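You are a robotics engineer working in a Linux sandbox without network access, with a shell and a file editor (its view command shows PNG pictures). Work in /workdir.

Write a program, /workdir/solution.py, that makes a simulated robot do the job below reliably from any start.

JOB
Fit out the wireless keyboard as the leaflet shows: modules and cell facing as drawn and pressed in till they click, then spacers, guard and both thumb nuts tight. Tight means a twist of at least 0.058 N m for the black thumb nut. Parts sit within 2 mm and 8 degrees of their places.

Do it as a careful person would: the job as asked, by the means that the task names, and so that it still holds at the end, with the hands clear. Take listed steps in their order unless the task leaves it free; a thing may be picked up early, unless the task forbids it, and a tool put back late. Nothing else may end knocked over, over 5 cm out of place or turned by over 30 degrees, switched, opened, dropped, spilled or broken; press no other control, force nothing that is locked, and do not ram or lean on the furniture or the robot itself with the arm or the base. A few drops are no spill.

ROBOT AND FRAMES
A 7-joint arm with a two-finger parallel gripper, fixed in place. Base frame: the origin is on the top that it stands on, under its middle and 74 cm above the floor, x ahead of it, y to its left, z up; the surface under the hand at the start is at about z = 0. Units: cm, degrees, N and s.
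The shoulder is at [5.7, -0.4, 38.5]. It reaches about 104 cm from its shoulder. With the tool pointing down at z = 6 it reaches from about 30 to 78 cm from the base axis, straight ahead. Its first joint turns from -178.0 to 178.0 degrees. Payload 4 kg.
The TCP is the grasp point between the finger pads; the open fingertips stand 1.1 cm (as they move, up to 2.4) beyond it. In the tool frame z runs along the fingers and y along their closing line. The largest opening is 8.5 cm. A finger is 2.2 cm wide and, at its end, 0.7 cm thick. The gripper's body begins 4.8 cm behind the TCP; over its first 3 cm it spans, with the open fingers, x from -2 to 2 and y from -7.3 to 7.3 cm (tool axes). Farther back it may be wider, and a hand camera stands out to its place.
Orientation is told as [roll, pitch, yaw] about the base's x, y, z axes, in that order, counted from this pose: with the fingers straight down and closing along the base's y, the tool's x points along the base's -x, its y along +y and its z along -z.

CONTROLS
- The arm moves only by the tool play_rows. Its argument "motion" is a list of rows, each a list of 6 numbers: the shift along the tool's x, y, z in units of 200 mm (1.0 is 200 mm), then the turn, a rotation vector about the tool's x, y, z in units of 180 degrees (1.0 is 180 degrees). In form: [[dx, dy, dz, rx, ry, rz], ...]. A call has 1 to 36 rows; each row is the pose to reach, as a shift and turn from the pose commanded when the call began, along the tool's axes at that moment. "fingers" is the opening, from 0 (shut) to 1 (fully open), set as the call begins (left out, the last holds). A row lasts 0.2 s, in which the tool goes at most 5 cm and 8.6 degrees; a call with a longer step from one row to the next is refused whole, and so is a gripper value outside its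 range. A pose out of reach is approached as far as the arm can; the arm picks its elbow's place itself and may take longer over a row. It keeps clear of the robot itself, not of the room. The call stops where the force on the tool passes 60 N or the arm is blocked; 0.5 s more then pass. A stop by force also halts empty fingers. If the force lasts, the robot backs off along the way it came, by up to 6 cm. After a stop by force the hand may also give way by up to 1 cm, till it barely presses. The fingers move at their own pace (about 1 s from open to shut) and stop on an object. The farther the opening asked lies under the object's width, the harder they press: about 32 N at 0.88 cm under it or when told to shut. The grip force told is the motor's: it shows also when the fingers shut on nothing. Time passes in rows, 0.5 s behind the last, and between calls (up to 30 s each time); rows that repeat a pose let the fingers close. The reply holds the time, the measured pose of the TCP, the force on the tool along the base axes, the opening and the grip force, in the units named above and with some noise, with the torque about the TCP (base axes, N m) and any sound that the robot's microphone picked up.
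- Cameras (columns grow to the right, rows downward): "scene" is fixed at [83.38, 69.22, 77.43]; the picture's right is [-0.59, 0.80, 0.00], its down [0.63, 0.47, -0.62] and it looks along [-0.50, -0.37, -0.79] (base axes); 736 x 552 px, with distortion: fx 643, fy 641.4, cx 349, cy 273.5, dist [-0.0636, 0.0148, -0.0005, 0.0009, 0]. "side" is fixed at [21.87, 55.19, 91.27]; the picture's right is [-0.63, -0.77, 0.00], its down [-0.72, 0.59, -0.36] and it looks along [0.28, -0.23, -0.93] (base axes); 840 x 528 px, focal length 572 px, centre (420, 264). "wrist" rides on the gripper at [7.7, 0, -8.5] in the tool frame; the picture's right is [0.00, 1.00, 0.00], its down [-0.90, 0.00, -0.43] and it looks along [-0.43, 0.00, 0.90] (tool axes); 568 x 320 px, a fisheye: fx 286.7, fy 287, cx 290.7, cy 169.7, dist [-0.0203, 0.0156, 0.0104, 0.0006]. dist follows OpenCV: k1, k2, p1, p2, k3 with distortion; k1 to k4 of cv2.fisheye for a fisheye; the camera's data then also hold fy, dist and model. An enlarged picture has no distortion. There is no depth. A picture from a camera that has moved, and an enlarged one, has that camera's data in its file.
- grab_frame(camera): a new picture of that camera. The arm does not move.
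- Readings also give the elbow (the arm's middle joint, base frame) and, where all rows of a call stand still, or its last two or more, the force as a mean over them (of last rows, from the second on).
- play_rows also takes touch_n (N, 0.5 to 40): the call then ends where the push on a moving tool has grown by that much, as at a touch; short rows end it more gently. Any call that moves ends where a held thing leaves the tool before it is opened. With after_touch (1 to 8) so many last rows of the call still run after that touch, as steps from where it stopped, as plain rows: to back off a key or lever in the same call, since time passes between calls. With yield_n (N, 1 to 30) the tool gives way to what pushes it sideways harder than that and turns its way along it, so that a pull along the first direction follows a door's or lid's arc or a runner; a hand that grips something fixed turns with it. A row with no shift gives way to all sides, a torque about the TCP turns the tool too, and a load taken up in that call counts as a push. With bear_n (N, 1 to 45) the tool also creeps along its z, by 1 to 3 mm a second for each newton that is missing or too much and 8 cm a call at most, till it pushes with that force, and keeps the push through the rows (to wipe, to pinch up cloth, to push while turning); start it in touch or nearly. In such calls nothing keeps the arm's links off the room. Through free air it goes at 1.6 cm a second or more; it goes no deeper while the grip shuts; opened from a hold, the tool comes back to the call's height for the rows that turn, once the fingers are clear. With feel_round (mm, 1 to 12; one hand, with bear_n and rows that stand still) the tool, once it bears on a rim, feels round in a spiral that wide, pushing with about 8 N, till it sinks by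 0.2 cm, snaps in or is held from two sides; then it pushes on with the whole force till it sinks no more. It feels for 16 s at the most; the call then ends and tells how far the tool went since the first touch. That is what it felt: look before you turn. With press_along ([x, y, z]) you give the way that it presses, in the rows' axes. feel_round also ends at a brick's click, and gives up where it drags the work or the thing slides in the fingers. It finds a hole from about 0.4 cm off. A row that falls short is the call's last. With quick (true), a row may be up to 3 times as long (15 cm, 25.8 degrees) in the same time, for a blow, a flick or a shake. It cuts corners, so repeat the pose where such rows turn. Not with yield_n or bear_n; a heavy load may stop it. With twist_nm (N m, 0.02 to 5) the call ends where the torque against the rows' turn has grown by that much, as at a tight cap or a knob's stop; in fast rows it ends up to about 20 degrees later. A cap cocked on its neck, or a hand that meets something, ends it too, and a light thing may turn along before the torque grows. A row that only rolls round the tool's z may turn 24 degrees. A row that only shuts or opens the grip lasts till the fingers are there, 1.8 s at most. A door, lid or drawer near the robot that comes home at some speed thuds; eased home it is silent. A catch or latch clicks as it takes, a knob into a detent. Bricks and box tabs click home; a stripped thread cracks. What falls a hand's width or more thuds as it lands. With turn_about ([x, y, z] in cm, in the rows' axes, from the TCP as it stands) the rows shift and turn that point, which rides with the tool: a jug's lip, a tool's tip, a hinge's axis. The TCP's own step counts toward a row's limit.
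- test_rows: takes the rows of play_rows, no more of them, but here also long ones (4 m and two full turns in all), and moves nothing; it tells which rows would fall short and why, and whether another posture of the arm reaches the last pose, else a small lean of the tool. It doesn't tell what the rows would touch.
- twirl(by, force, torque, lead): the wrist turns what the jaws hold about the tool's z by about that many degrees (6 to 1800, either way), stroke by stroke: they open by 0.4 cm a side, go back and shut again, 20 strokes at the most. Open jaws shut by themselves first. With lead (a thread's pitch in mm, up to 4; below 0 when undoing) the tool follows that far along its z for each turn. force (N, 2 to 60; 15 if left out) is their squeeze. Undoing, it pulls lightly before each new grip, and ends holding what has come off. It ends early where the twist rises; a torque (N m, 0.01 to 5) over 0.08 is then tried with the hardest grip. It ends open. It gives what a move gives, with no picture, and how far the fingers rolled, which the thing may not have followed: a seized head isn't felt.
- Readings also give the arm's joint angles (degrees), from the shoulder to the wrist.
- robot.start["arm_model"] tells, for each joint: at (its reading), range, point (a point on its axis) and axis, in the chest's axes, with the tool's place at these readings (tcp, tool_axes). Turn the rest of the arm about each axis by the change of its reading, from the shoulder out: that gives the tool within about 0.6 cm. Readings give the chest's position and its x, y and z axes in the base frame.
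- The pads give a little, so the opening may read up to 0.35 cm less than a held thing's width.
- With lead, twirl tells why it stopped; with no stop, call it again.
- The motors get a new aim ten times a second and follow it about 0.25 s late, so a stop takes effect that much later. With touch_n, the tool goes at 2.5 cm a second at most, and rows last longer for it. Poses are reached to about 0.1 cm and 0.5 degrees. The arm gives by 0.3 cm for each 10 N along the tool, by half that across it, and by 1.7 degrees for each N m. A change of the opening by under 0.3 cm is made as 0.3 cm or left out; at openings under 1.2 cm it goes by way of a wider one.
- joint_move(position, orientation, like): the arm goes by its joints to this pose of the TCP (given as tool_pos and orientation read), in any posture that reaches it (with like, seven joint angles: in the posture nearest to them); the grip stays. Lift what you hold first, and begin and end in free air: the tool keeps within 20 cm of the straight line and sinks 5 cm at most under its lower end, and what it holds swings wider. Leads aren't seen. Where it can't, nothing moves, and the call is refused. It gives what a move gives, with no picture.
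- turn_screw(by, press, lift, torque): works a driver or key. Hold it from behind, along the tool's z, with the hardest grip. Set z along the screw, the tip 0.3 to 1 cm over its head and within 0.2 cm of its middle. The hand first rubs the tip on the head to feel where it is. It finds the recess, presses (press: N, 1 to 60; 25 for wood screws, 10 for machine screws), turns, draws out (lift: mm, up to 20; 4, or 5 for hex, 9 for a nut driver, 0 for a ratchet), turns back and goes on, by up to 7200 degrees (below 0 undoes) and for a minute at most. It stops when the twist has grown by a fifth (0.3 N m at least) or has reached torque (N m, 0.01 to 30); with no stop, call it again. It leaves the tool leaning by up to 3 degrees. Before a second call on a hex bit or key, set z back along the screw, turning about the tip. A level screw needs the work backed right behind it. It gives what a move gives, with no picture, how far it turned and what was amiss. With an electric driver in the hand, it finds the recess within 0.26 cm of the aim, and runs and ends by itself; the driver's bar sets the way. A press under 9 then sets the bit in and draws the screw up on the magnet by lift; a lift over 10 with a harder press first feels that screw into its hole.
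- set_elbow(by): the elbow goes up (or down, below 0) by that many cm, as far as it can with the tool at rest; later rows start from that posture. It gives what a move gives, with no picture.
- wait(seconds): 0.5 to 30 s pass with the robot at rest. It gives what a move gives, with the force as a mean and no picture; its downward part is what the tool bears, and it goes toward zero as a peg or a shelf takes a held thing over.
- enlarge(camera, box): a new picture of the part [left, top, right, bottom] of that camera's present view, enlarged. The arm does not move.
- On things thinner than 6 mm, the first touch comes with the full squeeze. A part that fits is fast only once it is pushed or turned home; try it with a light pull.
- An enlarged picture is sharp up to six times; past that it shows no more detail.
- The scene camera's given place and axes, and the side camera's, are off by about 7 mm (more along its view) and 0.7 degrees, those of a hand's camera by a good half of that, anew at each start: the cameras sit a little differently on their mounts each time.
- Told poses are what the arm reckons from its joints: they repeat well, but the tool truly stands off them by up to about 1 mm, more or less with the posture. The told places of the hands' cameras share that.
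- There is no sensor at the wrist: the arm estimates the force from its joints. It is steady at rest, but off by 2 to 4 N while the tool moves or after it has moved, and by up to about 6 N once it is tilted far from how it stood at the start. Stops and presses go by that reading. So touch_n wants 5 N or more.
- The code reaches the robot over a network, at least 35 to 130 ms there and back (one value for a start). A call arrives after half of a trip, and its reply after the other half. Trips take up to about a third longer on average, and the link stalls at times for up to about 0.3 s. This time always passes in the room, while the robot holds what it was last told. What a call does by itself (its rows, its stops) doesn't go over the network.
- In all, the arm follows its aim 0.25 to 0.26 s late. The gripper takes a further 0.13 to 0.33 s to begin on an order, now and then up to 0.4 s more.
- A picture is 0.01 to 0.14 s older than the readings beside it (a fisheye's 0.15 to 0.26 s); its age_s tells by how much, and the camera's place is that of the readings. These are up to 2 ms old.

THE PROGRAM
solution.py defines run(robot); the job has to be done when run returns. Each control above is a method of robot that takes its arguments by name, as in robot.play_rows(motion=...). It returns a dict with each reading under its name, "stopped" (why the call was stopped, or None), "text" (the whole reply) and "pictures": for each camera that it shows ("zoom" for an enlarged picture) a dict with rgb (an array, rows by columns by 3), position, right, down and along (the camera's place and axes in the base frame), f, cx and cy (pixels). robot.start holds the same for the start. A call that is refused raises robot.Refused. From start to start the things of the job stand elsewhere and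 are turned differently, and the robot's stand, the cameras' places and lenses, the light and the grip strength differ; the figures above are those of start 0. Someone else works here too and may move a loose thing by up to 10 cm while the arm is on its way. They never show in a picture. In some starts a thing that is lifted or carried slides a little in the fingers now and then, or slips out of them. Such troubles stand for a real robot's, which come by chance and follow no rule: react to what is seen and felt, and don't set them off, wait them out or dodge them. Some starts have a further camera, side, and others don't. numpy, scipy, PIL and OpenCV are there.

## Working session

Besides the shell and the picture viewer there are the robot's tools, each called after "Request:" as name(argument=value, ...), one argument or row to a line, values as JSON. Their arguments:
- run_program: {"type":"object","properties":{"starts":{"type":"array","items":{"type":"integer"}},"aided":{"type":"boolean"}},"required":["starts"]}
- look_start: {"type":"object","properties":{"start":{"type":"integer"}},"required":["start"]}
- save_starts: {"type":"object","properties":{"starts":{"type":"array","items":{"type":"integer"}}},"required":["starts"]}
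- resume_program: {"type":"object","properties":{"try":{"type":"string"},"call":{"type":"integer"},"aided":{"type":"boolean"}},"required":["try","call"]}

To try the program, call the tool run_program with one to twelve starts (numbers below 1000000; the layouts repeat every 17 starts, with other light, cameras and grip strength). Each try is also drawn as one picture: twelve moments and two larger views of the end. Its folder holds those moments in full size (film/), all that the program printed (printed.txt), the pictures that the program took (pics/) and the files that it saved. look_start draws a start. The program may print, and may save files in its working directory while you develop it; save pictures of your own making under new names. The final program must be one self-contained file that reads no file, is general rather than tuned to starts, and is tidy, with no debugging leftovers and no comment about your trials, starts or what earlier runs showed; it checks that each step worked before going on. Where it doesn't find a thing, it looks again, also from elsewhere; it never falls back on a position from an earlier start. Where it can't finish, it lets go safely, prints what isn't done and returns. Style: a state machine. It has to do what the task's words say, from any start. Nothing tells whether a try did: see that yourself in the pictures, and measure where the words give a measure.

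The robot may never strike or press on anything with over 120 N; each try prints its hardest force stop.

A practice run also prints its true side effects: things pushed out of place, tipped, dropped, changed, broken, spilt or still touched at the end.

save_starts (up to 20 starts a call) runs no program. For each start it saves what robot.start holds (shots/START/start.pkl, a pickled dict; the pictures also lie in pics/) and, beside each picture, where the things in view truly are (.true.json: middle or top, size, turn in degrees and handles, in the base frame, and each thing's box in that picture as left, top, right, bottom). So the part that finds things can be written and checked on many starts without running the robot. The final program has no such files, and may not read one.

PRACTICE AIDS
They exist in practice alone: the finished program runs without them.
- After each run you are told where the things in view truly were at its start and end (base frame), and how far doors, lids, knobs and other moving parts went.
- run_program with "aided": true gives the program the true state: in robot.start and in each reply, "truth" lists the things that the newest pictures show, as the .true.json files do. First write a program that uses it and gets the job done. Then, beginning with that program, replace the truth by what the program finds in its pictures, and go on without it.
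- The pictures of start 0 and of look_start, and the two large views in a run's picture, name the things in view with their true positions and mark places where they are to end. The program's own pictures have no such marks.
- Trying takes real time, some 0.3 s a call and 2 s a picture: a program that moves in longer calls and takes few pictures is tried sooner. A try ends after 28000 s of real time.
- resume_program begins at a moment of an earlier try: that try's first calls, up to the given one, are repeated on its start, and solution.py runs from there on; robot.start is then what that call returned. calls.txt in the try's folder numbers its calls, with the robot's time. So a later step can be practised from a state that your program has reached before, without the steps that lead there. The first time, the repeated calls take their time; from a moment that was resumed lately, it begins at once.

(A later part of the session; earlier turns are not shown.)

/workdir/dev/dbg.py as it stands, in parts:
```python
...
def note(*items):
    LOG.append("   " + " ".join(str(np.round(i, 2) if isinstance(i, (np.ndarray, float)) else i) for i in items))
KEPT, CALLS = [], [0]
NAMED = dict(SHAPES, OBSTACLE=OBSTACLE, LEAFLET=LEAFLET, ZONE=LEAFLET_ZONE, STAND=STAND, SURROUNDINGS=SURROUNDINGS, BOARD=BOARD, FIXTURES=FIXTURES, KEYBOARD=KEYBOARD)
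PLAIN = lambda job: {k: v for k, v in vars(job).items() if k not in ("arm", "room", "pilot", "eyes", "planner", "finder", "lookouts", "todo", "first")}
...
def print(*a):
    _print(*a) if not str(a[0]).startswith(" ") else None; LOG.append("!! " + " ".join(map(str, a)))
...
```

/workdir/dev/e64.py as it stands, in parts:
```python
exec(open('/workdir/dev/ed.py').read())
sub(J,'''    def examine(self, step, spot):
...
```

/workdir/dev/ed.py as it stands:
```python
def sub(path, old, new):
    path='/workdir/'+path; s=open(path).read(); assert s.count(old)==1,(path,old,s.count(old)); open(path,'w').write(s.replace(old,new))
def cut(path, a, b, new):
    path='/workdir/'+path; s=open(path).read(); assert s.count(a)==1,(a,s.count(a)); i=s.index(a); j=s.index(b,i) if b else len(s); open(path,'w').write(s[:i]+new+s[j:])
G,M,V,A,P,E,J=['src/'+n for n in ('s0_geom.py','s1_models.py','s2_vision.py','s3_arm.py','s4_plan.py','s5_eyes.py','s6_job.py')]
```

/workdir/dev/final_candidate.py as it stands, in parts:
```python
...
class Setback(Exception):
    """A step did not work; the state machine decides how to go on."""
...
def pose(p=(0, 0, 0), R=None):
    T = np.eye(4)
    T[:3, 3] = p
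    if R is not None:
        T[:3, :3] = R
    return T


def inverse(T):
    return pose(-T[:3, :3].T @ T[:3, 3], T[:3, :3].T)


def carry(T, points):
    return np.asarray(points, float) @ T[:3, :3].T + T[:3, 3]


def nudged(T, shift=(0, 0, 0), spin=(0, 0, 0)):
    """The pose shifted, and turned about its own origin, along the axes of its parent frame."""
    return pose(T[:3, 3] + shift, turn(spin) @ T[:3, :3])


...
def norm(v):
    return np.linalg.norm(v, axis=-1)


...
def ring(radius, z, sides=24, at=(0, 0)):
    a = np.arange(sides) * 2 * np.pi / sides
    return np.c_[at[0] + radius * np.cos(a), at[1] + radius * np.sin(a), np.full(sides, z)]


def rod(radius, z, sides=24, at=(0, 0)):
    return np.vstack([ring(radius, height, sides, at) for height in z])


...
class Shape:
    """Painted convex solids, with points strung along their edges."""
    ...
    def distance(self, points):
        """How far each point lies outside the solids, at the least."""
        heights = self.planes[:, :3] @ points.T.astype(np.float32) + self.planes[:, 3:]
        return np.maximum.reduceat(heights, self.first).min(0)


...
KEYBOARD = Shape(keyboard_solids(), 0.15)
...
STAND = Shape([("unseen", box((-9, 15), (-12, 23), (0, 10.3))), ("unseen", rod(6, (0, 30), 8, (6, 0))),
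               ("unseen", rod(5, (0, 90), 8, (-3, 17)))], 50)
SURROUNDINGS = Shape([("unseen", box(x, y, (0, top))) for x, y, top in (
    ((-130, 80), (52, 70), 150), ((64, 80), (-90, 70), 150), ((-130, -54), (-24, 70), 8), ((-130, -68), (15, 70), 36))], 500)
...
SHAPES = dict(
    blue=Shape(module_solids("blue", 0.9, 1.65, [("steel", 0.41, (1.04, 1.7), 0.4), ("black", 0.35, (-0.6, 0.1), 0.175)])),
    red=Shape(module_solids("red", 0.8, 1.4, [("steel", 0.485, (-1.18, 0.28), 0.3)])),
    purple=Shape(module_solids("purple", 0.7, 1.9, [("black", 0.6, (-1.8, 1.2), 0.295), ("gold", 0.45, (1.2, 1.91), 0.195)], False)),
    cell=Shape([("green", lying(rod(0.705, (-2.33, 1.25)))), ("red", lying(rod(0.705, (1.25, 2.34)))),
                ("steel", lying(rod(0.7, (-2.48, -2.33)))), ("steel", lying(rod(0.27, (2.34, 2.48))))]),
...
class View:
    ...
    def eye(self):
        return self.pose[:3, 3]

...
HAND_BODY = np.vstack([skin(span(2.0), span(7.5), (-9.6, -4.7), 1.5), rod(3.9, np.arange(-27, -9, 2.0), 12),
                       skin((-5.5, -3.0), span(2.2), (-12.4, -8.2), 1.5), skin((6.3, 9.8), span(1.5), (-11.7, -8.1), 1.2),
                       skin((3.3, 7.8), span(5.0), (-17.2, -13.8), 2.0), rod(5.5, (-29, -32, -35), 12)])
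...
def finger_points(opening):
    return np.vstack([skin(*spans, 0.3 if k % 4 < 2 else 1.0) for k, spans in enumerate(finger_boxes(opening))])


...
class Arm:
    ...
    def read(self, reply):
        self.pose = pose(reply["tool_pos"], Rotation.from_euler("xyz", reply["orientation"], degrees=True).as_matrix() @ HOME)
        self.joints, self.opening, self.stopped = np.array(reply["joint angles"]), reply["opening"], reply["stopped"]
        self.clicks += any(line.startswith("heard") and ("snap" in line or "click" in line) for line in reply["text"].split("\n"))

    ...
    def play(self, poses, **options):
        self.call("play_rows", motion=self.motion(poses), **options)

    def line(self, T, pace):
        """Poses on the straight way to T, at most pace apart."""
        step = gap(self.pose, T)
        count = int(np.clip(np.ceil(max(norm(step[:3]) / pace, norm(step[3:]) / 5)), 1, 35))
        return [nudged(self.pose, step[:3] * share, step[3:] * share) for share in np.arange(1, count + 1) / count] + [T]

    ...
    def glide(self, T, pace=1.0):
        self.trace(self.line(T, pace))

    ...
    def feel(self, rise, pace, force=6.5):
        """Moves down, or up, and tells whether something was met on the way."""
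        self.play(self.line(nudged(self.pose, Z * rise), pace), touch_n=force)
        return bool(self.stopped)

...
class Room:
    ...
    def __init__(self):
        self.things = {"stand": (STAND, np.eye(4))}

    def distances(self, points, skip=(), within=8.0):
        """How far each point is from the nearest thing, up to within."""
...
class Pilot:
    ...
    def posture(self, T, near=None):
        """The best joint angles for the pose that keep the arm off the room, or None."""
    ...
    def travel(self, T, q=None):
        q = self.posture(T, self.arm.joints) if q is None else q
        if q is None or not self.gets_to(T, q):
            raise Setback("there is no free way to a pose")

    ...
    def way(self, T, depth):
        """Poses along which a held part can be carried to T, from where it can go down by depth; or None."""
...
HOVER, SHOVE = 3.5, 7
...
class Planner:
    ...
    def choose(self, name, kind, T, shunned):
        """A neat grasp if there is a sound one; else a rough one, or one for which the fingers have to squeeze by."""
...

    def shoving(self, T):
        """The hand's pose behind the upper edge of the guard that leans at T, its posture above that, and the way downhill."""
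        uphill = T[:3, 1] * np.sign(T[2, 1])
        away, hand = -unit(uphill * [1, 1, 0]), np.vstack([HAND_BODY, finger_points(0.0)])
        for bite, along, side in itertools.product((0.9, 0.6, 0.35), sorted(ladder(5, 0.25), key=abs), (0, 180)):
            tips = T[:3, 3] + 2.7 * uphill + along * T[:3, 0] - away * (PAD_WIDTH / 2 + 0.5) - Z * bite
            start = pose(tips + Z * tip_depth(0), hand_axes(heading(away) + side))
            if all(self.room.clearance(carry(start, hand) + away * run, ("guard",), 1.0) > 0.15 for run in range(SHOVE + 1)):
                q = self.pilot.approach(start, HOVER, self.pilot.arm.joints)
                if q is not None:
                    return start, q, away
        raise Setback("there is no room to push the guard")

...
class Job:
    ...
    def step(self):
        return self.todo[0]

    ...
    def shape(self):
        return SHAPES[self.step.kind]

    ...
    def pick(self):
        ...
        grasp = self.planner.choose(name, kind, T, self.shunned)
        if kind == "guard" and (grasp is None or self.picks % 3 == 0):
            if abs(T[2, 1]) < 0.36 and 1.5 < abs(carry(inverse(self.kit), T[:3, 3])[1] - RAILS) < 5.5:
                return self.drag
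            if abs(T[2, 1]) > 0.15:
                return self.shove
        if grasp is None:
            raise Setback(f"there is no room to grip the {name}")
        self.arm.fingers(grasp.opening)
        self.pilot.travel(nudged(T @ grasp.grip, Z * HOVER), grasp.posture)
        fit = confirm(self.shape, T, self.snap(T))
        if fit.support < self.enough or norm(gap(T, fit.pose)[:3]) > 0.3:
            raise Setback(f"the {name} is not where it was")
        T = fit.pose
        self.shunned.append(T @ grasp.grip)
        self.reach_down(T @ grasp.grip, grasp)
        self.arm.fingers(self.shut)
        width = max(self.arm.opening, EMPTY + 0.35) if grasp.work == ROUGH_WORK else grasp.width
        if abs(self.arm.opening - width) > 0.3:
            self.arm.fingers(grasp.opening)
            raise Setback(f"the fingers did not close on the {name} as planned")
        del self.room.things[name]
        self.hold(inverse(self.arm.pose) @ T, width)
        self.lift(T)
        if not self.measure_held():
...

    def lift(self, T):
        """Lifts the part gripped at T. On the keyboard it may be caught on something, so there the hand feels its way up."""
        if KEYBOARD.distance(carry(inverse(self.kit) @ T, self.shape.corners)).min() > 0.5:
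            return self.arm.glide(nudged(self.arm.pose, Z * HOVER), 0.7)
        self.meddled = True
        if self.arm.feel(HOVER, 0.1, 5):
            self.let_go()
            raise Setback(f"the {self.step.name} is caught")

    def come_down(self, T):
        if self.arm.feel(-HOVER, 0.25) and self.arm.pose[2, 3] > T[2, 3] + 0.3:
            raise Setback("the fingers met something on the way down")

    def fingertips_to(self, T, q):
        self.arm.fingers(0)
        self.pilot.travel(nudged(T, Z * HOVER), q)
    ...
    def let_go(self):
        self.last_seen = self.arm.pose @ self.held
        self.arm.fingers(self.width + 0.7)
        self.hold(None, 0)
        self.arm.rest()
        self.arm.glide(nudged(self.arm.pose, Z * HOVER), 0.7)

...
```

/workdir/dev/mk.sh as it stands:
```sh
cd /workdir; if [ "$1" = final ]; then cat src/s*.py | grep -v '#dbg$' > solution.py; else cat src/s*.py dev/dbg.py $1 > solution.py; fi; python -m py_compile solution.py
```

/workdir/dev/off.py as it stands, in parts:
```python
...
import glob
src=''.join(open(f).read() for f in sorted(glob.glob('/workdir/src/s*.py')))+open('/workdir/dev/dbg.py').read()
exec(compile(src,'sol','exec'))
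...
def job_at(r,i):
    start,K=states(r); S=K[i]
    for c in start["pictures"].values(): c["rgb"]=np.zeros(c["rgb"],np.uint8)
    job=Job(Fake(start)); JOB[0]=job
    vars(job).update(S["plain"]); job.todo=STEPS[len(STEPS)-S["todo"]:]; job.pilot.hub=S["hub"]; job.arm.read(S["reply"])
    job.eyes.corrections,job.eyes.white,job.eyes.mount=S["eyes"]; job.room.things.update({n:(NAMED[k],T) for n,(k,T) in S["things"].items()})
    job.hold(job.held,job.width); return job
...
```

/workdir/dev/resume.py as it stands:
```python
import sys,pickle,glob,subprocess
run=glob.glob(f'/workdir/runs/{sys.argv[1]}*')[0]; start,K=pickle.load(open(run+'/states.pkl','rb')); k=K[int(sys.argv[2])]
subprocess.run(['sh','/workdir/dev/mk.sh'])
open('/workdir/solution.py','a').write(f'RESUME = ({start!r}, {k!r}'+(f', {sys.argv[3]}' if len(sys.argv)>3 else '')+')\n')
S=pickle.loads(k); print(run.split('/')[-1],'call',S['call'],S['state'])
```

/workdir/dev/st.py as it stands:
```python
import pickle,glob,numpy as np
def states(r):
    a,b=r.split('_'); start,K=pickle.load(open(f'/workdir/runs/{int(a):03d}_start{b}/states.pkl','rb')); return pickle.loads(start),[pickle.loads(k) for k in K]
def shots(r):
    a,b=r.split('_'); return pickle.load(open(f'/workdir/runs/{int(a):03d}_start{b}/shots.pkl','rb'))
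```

```bash
cd /workdir && python - <<'E'
exec(open('/workdir/dev/ed.py').read())
sub(M,'''SURROUNDINGS = Shape(''','''POST = Shape([("unseen", rod(0.5, (0, 90), 8, (-3, 17)))], 50)  # The core of the stand's post, which the arm's links have to avoid too.
SURROUNDINGS = Shape(''')
sub(P,'''{"stand": (STAND, np.eye(4))}''','''{"stand": (STAND, np.eye(4)), "post": (POST, np.eye(4))}''')
sub('dev/dbg.py','STAND=STAND,','STAND=STAND, POST=POST,')
sub(J,'''        self.arm.fingers(grasp.opening)
        self.pilot.travel(nudged(T @ grasp.grip''','''        self.shunned.append(T @ grasp.grip)
        self.arm.fingers(grasp.opening)
        self.pilot.travel(nudged(T @ grasp.grip''')
sub(J,'''        T = fit.pose
        self.shunned.append(T @ grasp.grip)
''','''        T = fit.pose
''')
sub(P,'''    def shoving(self, T):''','''    def way_out(self, points):
        """The least shift aside after which a gripped part, given by its points, rises without catching under another part."""
        def spare(shifts, skip):
            return self.room.distances(np.vstack([points + shift for shift in shifts]), skip, 0.1).min()

        rise, fixed = np.arange(0.15, 2.5, 0.15)[:, None] * Z, ("board", "fixtures", "keyboard")
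        if spare(rise, fixed) > 0.04:
            return None
        fingers = carry(self.pilot.arm.pose, finger_points(round(self.pilot.arm.opening, 1)))
        points = np.vstack([points, fingers])
        shifts = np.vstack([ring(radius, 0.05, 16) for radius in (0.4, 0.8, 1.2, 1.8)])
        return next((shift for shift in shifts if spare(shift + rise, fixed) > 0.09 and spare([shift / 2, shift], ("board",)) > -0.03), None)

    def shoving(self, T):''')
cut(J,'''    def lift(self, T):''','''    def come_down''','''    def lift(self, T):
        """Lifts the part gripped at T, after drawing it out from under others. On the keyboard, where it may be caught, it feels its way."""
        aside = self.planner.way_out(carry(T, self.shape.dots))
        if aside is not None:
            note("aside", aside @ self.kit[:3, :3])  #dbg
            self.arm.play(self.arm.line(nudged(self.arm.pose, aside), 0.1), touch_n=6.5)
        if KEYBOARD.distance(carry(inverse(self.kit) @ T, self.shape.corners)).min() > 0.5:
            return self.arm.glide(nudged(self.arm.pose, Z * HOVER), 0.7)
        self.meddled = True
        if self.arm.feel(HOVER, 0.1, 5):
            note("caught", self.arm.pose[2, 3] - (T @ inverse(self.held))[2, 3], self.arm.reply["force"])  #dbg
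            self.let_go()
            raise Setback(f"the {self.step.name} is caught")

''')
E
cat > /tmp/t.py <<'E'
exec(open('/workdir/dev/off.py').read())
import re
def at(r,i):
    job=job_at(r,i); name=job.step.name; T=job.room.things[name][1]
    g=job.planner.choose(name,job.step.kind,T,job.shunned)
    if g is None: print(r,i,name,None); return
    job.arm.pose=T@g.grip; job.arm.opening=g.width; del job.room.things[name]; t=time.time()
    a=job.planner.way_out(carry(T,job.shape.dots))
    print(r,i,name,np.round(carry(inverse(job.kit),T[:3,3]),1),g.work,round(g.cost,2),np.round(g.posture[:2]),'aside',None if a is None else np.round(a@job.kit[:3,:3],1),round(time.time()-t,2))
k=[int(m[1]) for m in re.finditer(r'== \[(\d+)\] call 446 pick|== \[(\d+)\] call 445 pick',open('/workdir/runs/068_start9/log.txt').read()) if m[1]] or [52]
for r,i in (('68_0',113),('68_9',55),('68_9',k[0]),('63_8',54),('63_0',11),('63_1',62),('63_0',7)): at(r,i)
E
grep "call 44[0-9] pick" runs/068_start9/log.txt; python /tmp/t.py; grep -B6 -A3 "is caught" runs/068_start13/log.txt | cut -c1-130
```

```text
   == [52] call 445 pick purple module t=820
68_0 113 right spacer [18.5 -0.5  1.6] 1 1.85 [97. 66.] aside None 0.0
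68_9 55 purple module [24.6  0.1  1.3] 2.5666666666666664 4.25 [88. 74.] aside None 0.01
68_9 52 purple module [6.2 4.9 1.3] 6 8.34 [57. 63.] aside None 1.49
63_8 54 purple module [ 3.6 -2.5  2.7] 6 7.2 [-2. 77.] aside None 1.42
63_0 11 blue module [ 0.3 -0.6  3.1] 1 1.14 [39. 53.] aside None 0.02
63_1 62 cell [-8.5 -1.1  2.9] 1.0000000000000004 1.91 [33. 64.] aside None 0.01
63_0 7 blue module [16.5 -8.   1.9] 0 0.02 [61. 49.] aside None 0.01
   examine blue module: credit 3.34 support 0.93 tilt 0 yaw 45 [46.62  6.46  3.72] 1
   == [11] call 162 pick blue module t=309
   grasp width 1.8 open 2.9 lean 0 work 0.0 cost 0.04 (pic 46)
   hover support 0.96 [ 0.02  0.02  0.01 -0.05  0.03 -0.03]
   shut 1.8 25.6
   caught 0.33 [0.6, -0.6, -1.8]
!! pick: the blue module is caught
   == [12] call 174 recover blue module t=333
   == [13] call 174 locate blue module t=333 (pic 47) (pic 48)
   examine blue module: credit 3.16 support 0.89 tilt 27 yaw 45 [46.95  6.9   3.28] 1
```

```bash
cd /workdir && python - <<'E'
exec(open('/workdir/dev/ed.py').read())
cut(P,'''    def way_out(self, points):''','''    def shoving(self, T):''','''    def way_out(self, points):
        """The shift aside after which a gripped part, given by its points, rises without catching under another one; or None."""
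        def spare(points, shifts, skip):
            return self.room.distances(np.vstack([points + shift for shift in shifts]), skip, 0.15).min()

        def merit(shift):
            squeeze = spare(sweeping, [shift / 2, shift], ("board",)) - spare(sweeping, [0], ("board",))
            return spare(points, shift + rise, fixed) + 2 * min(0, squeeze) - 0.03 * norm(shift)

        rise, fixed = np.arange(0.15, 2.5, 0.15)[:, None] * Z, ("board", "fixtures", "keyboard")
        straight = spare(points, rise, fixed)
        if straight > 0.04:
            return None
        sweeping = np.vstack([points, carry(self.pilot.arm.pose, finger_points(round(self.pilot.arm.opening, 1)))])
        best = max(np.vstack([ring(radius, 0.05, 16) for radius in (0.3, 0.6, 1.0, 1.5)]), key=merit)
        return best if merit(best) > straight else None

''')
sub(J,'''        if self.arm.feel(HOVER, 0.1, 5):
''','''        top = self.arm.pose[2, 3] + HOVER
        if all(self.arm.feel(top - self.arm.pose[2, 3], 0.1, 5) for _ in range(2)):
''')
E
python /tmp/t.py
```

```text
68_0 113 right spacer [18.5 -0.5  1.6] 1 1.85 [97. 66.] aside None 0.0
68_9 55 purple module [24.6  0.1  1.3] 2.5666666666666664 4.25 [88. 74.] aside None 0.01
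68_9 52 purple module [6.2 4.9 1.3] 6 8.34 [57. 63.] aside [-0.2 -0.2  0.1] 1.06
63_8 54 purple module [ 3.6 -2.5  2.7] 6 7.2 [-2. 77.] aside [-0.  -0.3  0.1] 1.27
63_0 11 blue module [ 0.3 -0.6  3.1] 1 1.14 [39. 53.] aside None 0.02
63_1 62 cell [-8.5 -1.1  2.9] 1.0000000000000004 1.91 [33. 64.] aside None 0.01
63_0 7 blue module [16.5 -8.   1.9] 0 0.02 [61. 49.] aside None 0.02
```

```bash
cd /workdir && python - <<'E'
exec(open('/workdir/dev/ed.py').read())
sub(P,'''for shift in shifts]), skip, 0.15).min()''','''for shift in shifts]), skip, 0.3).min()''')
sub(P,'''(0.3, 0.6, 1.0, 1.5)''','''(0.4, 0.7, 1.1, 1.6)''')
E
python /tmp/t.py | sed -n 3,4p; python dev/resume.py 068_start9 52 1
```

```text
68_9 52 purple module [6.2 4.9 1.3] 6 8.34 [57. 63.] aside [ 0.4 -0.2  0.1] 1.03
63_8 54 purple module [ 3.6 -2.5  2.7] 6 7.2 [-2. 77.] aside [ 0.6 -0.3  0.1] 1.23
068_start9 call 445 pick
```

Request:
resume_program(
  try="068_start9",
  call=445,
  aided=true,
)

```text
start 9: the program ran to its end; ended at 1056 s after 120 calls; force stops 0; side effects: none; picture: runs/069_start9/film.png
truly, at the start (base frame, cm): clear guard plate middle [45.0, 24.7, 1.9], turned 180.0 degrees; brass spacer middle [21.2, 28.2, 2.0], turned 138.0 degrees; brass spacer middle [32.4, 34.0, 2.0], turned -135.0 degrees; blue controller module middle [63.7, 22.0, 1.6], turned 62.0 degrees; red radio module middle [68.7, 30.3, 1.7], turned -44.0 degrees; purple display module middle [68.6, 47.4, 0.6], turned 89.0 degrees; green cell middle [60.8, 36.3, 1.7], turned 123.0 degrees; black thumb nut middle [24.0, 22.5, 1.7], turned 122.0 degrees; black thumb nut middle [29.0, 38.0, 1.7], turned 105.0 degrees; leaflet middle [52.8, 6.6, 13.3], turned -180.0 degrees;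 green kit board middle [45.0, 33.2, 1.0], turned 180.0 degrees; wireless keyboard middle [45.0, 37.4, 3.0], turned 180.0 degrees
truly, at the end (base frame, cm): clear guard plate middle [43.9, 18.6, 0.2], turned -180.0 degrees; brass spacer middle [21.2, 28.2, 2.0], turned 138.0 degrees; brass spacer middle [32.4, 34.0, 2.0], turned -135.0 degrees; blue controller module middle [46.6, 33.8, 3.0], turned 180.0 degrees; red radio module middle [42.7, 33.8, 2.9], turned 180.0 degrees; purple display module middle [39.0, 33.8, 2.9], turned 180.0 degrees; green cell middle [60.8, 36.3, 1.7], turned 123.0 degrees; black thumb nut middle [24.0, 22.5, 1.7], turned 122.0 degrees; black thumb nut middle [29.0, 38.0, 1.7], turned 105.0 degrees; wireless keyboard middle [45.0, 37.4, 3.0], turned -180.0 degrees; green kit board middle [45.0, 33.2, 1.0], turned 180.0 degrees; leaflet middle [52.8, 6.6, 13.3], turned -180.0 degrees
bring: stopped in row 7: the held thing left the tool; the commanded pose is now the measured one
The keyboard is fitted out.
```

```bash
cd /workdir && head -8 runs/069_start9/log.txt | cut -c1-120; sed -n 2,12p runs/069_start9/trace.txt | cut -c1-160; cat > /tmp/t2.py <<'E'
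exec(open('/workdir/dev/off.py').read())
job=job_at('68_9',52); name=job.step.name; T=job.room.things[name][1]
g=job.planner.choose(name,job.step.kind,T,job.shunned); H=T@g.grip; G=job.room.things['guard'][1]
print('guard',carry(inverse(job.kit),G[:3,3]),'tcp',carry(inverse(job.kit),H[:3,3]),'z',H[:3,2]@job.kit[:3,:3])
for nm,pts in (('open',finger_points(4.9)),('shut',finger_points(3.8)),('body',HAND_BODY)):
    P=carry(H,pts); d=SHAPES['guard'].distance(carry(inverse(G),P)); print(nm,d.min(),carry(inverse(job.kit),P[d.argmin()]), min(SHAPES['guard'].distance(carry(inverse(G),P+Z*h)).min() for h in np.arange(0,3.5,0.1)))
E
python /tmp/t2.py
```

```text
   == [0] call 445 pick purple module t=820
   grasp width 3.8 open 4.9 lean 35 work 6.0 cost 8.34 (pic 0)
   hover support 0.89 [-0.02 -0.02  0.01 -0.1  -0.03 -0.1 ]
   floor felt; spare 0.05 growth 0.14 change 0.03
   shut 3.76 34.9
   aside [ 0.37 -0.15  0.05] (pic 1)
   held support 0.87 [ 0.07 -0.05 -0.06 -0.03  0.25  0.03]
   == [1] call 456 lay_down purple module t=850
446 t=827.8 play_rows 3 [0. 0. 0. 0. 0. 0.] {'fingers': 0.58} -> [41.11, 22.4, 10.07] [0.0, -15.0, -180.0] F[-0.6, -3.0, 1.4] M[0.67, -0.03, -0.32] o=4.88  
447 t=835.5 joint_move 0  {} -> [38.67, 29.53, 7.04] [-0.1, 35.2, 96.8] F[0.3, -0.9, 0.0] M[0.13, 0.03, 0.04] o=4.88  
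448 t=836.5 wait 0  {'seconds': 0.5} -> [38.66, 29.52, 7.02] [0.0, 35.2, 96.8] F[0.1, -1.1, 0.0] M[0.15, 0.01, 0.06] o=4.88  
450 t=840.4 play_rows 15 [-1.93  0.    2.74  0.    0.    0.  ] {'touch_n': 6.5} -> [38.68, 29.5, 3.65] [0.0, 35.2, 96.8] F[-1.2, -3.1, 1.3] M[0.56, -0.3, 0.46] 
451 t=842.8 play_rows 10 [-0.4   0.    0.56  0.    0.    0.  ] {'touch_n': 6.5} -> [38.67, 29.52, 3.37] [0.0, 35.2, 96.9] F[-2.0, -3.8, 2.3] M[0.62, -0.34, 0.44
452 t=844.7 play_rows 3 [0. 0. 0. 0. 0. 0.] {'fingers': 0.0} -> [38.68, 29.56, 3.51] [0.0, 35.1, 96.9] F[-1.7, -1.9, 3.5] M[0.41, -0.36, 0.46] o=3.76  
453 t=847.7 play_rows 6 [-0.13  0.35 -0.15  0.    0.    0.  ] {'touch_n': 6.5} -> [38.32, 29.61, 3.51] [0.0, 35.3, 96.9] F[-0.8, -3.7, 3.3] M[0.48, -0.39, 0.36]
454 t=849.4 play_rows 6 [ 2.02  0.   -2.86  0.    0.    0.  ] {} -> [38.27, 29.65, 6.87] [0.0, 35.1, 96.9] F[-2.1, -0.7, -2.2] M[0.1, -0.25, 0.16] o=3.76  
455 t=850.5 wait 0  {'seconds': 0.5} -> [38.27, 29.65, 6.85] [0.0, 35.1, 96.9] F[-2.1, -0.7, -2.2] M[0.09, -0.24, 0.15] o=3.76  
== [1] lay_down
458 t=859.7 play_rows 24 [   1.11    3.09   -4.26   82.85   -0.06 -118.22] {} -> [35.01, 30.79, 11.07] [0.1, 35.1, -118.6] F[1.0, 0.6, 0.9] M[-0.17, 0.23, 0.07]
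guard [0.02 8.46 1.88] tcp [6.32 3.63 3.52] z [-0.07  0.57 -0.82]
open 0.124530315 [9.27 5.64 2.12] 0.124530315
shut 0.094380856 [8.72 5.67 1.99] 0.09411883
body 4.989599 [9.67 0.76 6.99] 4.989599
```

```bash
cd /workdir && cat > solution.py <<'E'
def run(robot):
    def show(tag):
        r=robot.grab_frame(camera="wrist")
        print(tag,[(x['centre'],x['yaw'],x['tilt']) for x in r['truth'] if 'guard' in x['name']])
    show("start")
    for k in range(6):
        r=robot.play_rows(motion=[[0.287/20,0,-0.41/20,0,0,0]]*2); show(r['tool_pos'])
E
```

```text
(no output)
```

Request:
resume_program(
  try="069_start9",
  call=453,
  aided=true,
)

```text
start 9: the program ran to its end; ended at 854 s after 13 calls; force stops 0; side effects: wb display is still touched; picture: runs/070_start9/film.png
truly, at the start (base frame, cm): clear guard plate middle [45.0, 24.7, 1.9], turned 180.0 degrees; brass spacer middle [21.2, 28.2, 2.0], turned 138.0 degrees; brass spacer middle [32.4, 34.0, 2.0], turned -135.0 degrees; blue controller module middle [63.7, 22.0, 1.6], turned 62.0 degrees; red radio module middle [68.7, 30.3, 1.7], turned -44.0 degrees; purple display module middle [68.6, 47.4, 0.6], turned 89.0 degrees; green cell middle [60.8, 36.3, 1.7], turned 123.0 degrees; black thumb nut middle [24.0, 22.5, 1.7], turned 122.0 degrees; black thumb nut middle [29.0, 38.0, 1.7], turned 105.0 degrees; leaflet middle [52.8, 6.6, 13.3], turned -180.0 degrees; green kit board middle [45.0, 33.2, 1.0], turned 180.0 degrees; wireless keyboard middle [45.0, 37.4, 3.0], turned 180.0 degrees
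truly, at the end (base frame, cm): clear guard plate middle [44.8, 23.9, 1.9], turned 175.0 degrees; brass spacer middle [21.2, 28.2, 2.0], turned 138.0 degrees; brass spacer middle [32.4, 34.0, 2.0], turned -135.0 degrees; blue controller module middle [46.6, 33.8, 2.9], turned 180.0 degrees; red radio module middle [42.7, 33.8, 2.9], turned 180.0 degrees; purple display module middle [38.5, 28.2, 4.5], turned 97.0 degrees; green cell middle [60.8, 36.3, 1.7], turned 123.0 degrees; black thumb nut middle [24.0, 22.5, 1.7], turned 122.0 degrees; black thumb nut middle [29.0, 38.0, 1.7], turned 105.0 degrees; green kit board middle [45.0, 33.2, 1.0], turned 180.0 degrees; wireless keyboard middle [45.0, 37.4, 3.0], turned -180.0 degrees; leaflet middle [52.8, 6.6, 13.3], turned -180.0 degrees
start [([45.0, 24.7, 1.9], -180.0, 0)]
[38.27, 29.63, 3.91] [([45.0, 24.7, 1.9], 180.0, 1)]
[38.31, 29.63, 4.4] [([45.0, 24.7, 2.1], 180.0, 7)]
[38.31, 29.61, 4.92] [([45.0, 24.6, 2.3], 179.0, 13)]
[38.28, 29.62, 5.45] [([44.8, 24.2, 2.4], 176.0, 19)]
[38.28, 29.6, 5.93] [([44.8, 23.9, 1.9], 175.0, 0)]
[38.27, 29.59, 6.43] [([44.8, 23.9, 1.9], 175.0, 0)]
```

```bash
cd /workdir && python - <<'E'
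exec(open('/workdir/dev/ed.py').read())
sub(P,'''        straight = spare(points, rise, fixed)
        if straight > 0.04:
            return None
''','''        if spare(points, rise, fixed) > 0.1:
            return None
''')
sub(P,'''        best = max(np.vstack([ring(radius, 0.05, 16) for radius in (0.4, 0.7, 1.1, 1.6)]), key=merit)
        return best if merit(best) > straight else None
''','''        return max(np.vstack([0.05 * Z] + [ring(radius, up, 12) for radius in (0.4, 0.8, 1.3) for up in (0.05, 0.3, 0.6)]), key=merit)
''')
sub(P,'''rises without catching under another one; or None."""''','''can rise past those above it; None if there are none."""''')
sub(J,'''        if KEYBOARD.distance(carry(inverse(self.kit) @ T, self.shape.corners)).min() > 0.5:
''','''        elif KEYBOARD.distance(carry(inverse(self.kit) @ T, self.shape.corners)).min() > 0.5:
''')
sub(J,'''after drawing it out from under others. On the keyboard, where it may be caught, it feels its way."""''','''after drawing it out from under others; wherever it may be caught, the hand feels its way."""''')
E
python /tmp/t.py | sed -n 3,7p; python dev/resume.py 068_start9 52 1;  grep -n "DROP red" -A14 runs/068_start13/log.txt | cut -c1-120; grep -B2 -A3 "red module was not found" runs/068_start13/log.txt | cut -c1-120 | tail -5; grep "examine red" runs/068_start13/log.txt | awk '$5>1' | cut -c1-120
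```

```text
68_9 52 purple module [6.2 4.9 1.3] 6 8.34 [57. 63.] aside [-0.  -0.4  0.6] 1.86
63_8 54 purple module [ 3.6 -2.5  2.7] 6 7.2 [-2. 77.] aside [ 0.6 -0.6  0.6] 2.3
63_0 11 blue module [ 0.3 -0.6  3.1] 1 1.14 [39. 53.] aside None 0.02
63_1 62 cell [-8.5 -1.1  2.9] 1.0000000000000004 1.91 [33. 64.] aside None 0.01
63_0 7 blue module [16.5 -8.   1.9] 0 0.02 [61. 49.] aside None 0.02
068_start9 call 445 pick
99:   DROP red module [10.07  0.55  8.83]
100-!! bring: test drop
101-   == [30] call 288 recover red module t=522
102-   == [31] call 292 locate red module t=528 (pic 68) (pic 69)
103-   examine red module: credit -0.11 support 0.07 tilt 48 yaw 45 [49.3  11.09  3.23] 1 (pic 70) (pic 71) (pic 72) (pi
104-   examine red module: credit -0.00 support 0.00 tilt 48 yaw -94 [42.59 22.13  1.09] 3 (pic 74) (pic 75)
105-   examine red module: credit -0.12 support 0.08 tilt 54 yaw -34 [36.7  19.97  0.59] 3 (pic 76) (pic 77)
106-   examine red module: credit -0.00 support 0.00 tilt 48 yaw -54 [34.66 15.    1.09] 3 (pic 78) (pic 79) (pic 80) (p
107-   examine red module: credit -0.11 support 0.10 tilt 56 yaw -137 [63.26  5.7   1.83] 3 (pic 82) (pic 83)
108-   examine red module: credit -0.00 support 0.00 tilt 72 yaw -126 [41.96 22.28  2.56] 3 (pic 84) (pic 85) (pic 86) (
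109-   examine red module: credit -0.13 support 0.24 tilt 88 yaw 52 [38.68  1.72  2.39] 2 (pic 88) (pic 89)
110-   examine red module: credit -0.00 support 0.00 tilt 48 yaw -26 [28.37  7.36  1.09] 3 (pic 90) (pic 91) (pic 92) (p
111-   examine red module: credit -0.15 support 0.13 tilt 117 yaw -45 [40.85 -6.79  0.71] 3 (pic 94) (pic 95) (pic 96) (
112-   examine red module: credit -0.08 support 0.04 tilt 90 yaw -22 [ 19.61 -12.59   1.4 ] 1 (pic 98) (pic 99)
113-   examine red module: credit -0.13 support 0.09 tilt 90 yaw 135 [ 26.33 -19.09   1.4 ] 2 (pic 100) (pic 101) (pic 1
   examine red module: credit -0.00 support 0.00 tilt 48 yaw 39 [65.57  4.83  1.09] 3 (pic 156) (pic 157) (pic 158) (pic
!! locate: the red module was not found
   == [34] call 581 recover red module t=1126
   == [35] call 581 locate red module t=1126 (pic 164) (pic 165)
   examine red module: credit -0.14 support 0.16 tilt 71 yaw 36 [48.44 10.27  1.47] 2 (pic 166) (pic 167) (pic 168) (pic
   examine red module: credit 4.16 support 0.84 tilt 0 yaw 75 [ 32.67 -10.77   1.83] 1 (pic 29) (pic 30)
   examine red module: credit 3.35 support 0.84 tilt 0 yaw 60 [49.77 18.36  1.84] 1
   examine red module: credit 1.86 support 0.61 tilt 157 yaw -157 [54.56 13.33  1.28] 2
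   examine red module: credit 3.75 support 0.95 tilt 180 yaw -120 [56.75 17.7   1.25] 1
   examine red module: credit 2.79 support 0.73 tilt 0 yaw -90 [66.99 16.9   1.84] 1
```

Request:
resume_program(
  try="068_start9",
  call=445,
  aided=true,
)

```text
start 9: the program ran to its end; ended at 1031 s after 103 calls; force stops 0; side effects: none; picture: runs/071_start9/film.png
truly, at the start (base frame, cm): clear guard plate middle [45.0, 24.7, 1.9], turned 180.0 degrees; brass spacer middle [21.2, 28.2, 2.0], turned 138.0 degrees; brass spacer middle [32.4, 34.0, 2.0], turned -135.0 degrees; blue controller module middle [63.7, 22.0, 1.6], turned 62.0 degrees; red radio module middle [68.7, 30.3, 1.7], turned -44.0 degrees; purple display module middle [68.6, 47.4, 0.6], turned 89.0 degrees; green cell middle [60.8, 36.3, 1.7], turned 123.0 degrees; black thumb nut middle [24.0, 22.5, 1.7], turned 122.0 degrees; black thumb nut middle [29.0, 38.0, 1.7], turned 105.0 degrees; leaflet middle [52.8, 6.6, 13.3], turned -180.0 degrees; green kit board middle [45.0, 33.2, 1.0], turned 180.0 degrees; wireless keyboard middle [45.0, 37.4, 3.0], turned 180.0 degrees
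truly, at the end (base frame, cm): clear guard plate middle [45.0, 24.7, 1.9], turned -180.0 degrees; brass spacer middle [21.2, 28.2, 2.0], turned 138.0 degrees; brass spacer middle [32.4, 34.0, 2.0], turned -135.0 degrees; blue controller module middle [46.6, 33.8, 3.0], turned 180.0 degrees; red radio module middle [42.7, 33.8, 2.9], turned 180.0 degrees; purple display module middle [39.0, 33.8, 2.9], turned 180.0 degrees; green cell middle [60.8, 36.3, 1.7], turned 123.0 degrees; black thumb nut middle [24.0, 22.5, 1.7], turned 122.0 degrees; black thumb nut middle [29.0, 38.0, 1.7], turned 105.0 degrees; wireless keyboard middle [45.0, 37.4, 3.0], turned -180.0 degrees; green kit board middle [45.0, 33.2, 1.0], turned 180.0 degrees; leaflet middle [52.8, 6.6, 13.3], turned -180.0 degrees
The keyboard is fitted out.
```

```bash
cd /workdir && sh dev/mk.sh final && python dev/lint.py; grep -c "note(\|dbg" solution.py; cp solution.py dev/final_candidate.py
```

```text
undefined set()
longest 151 lines 2033
0
```

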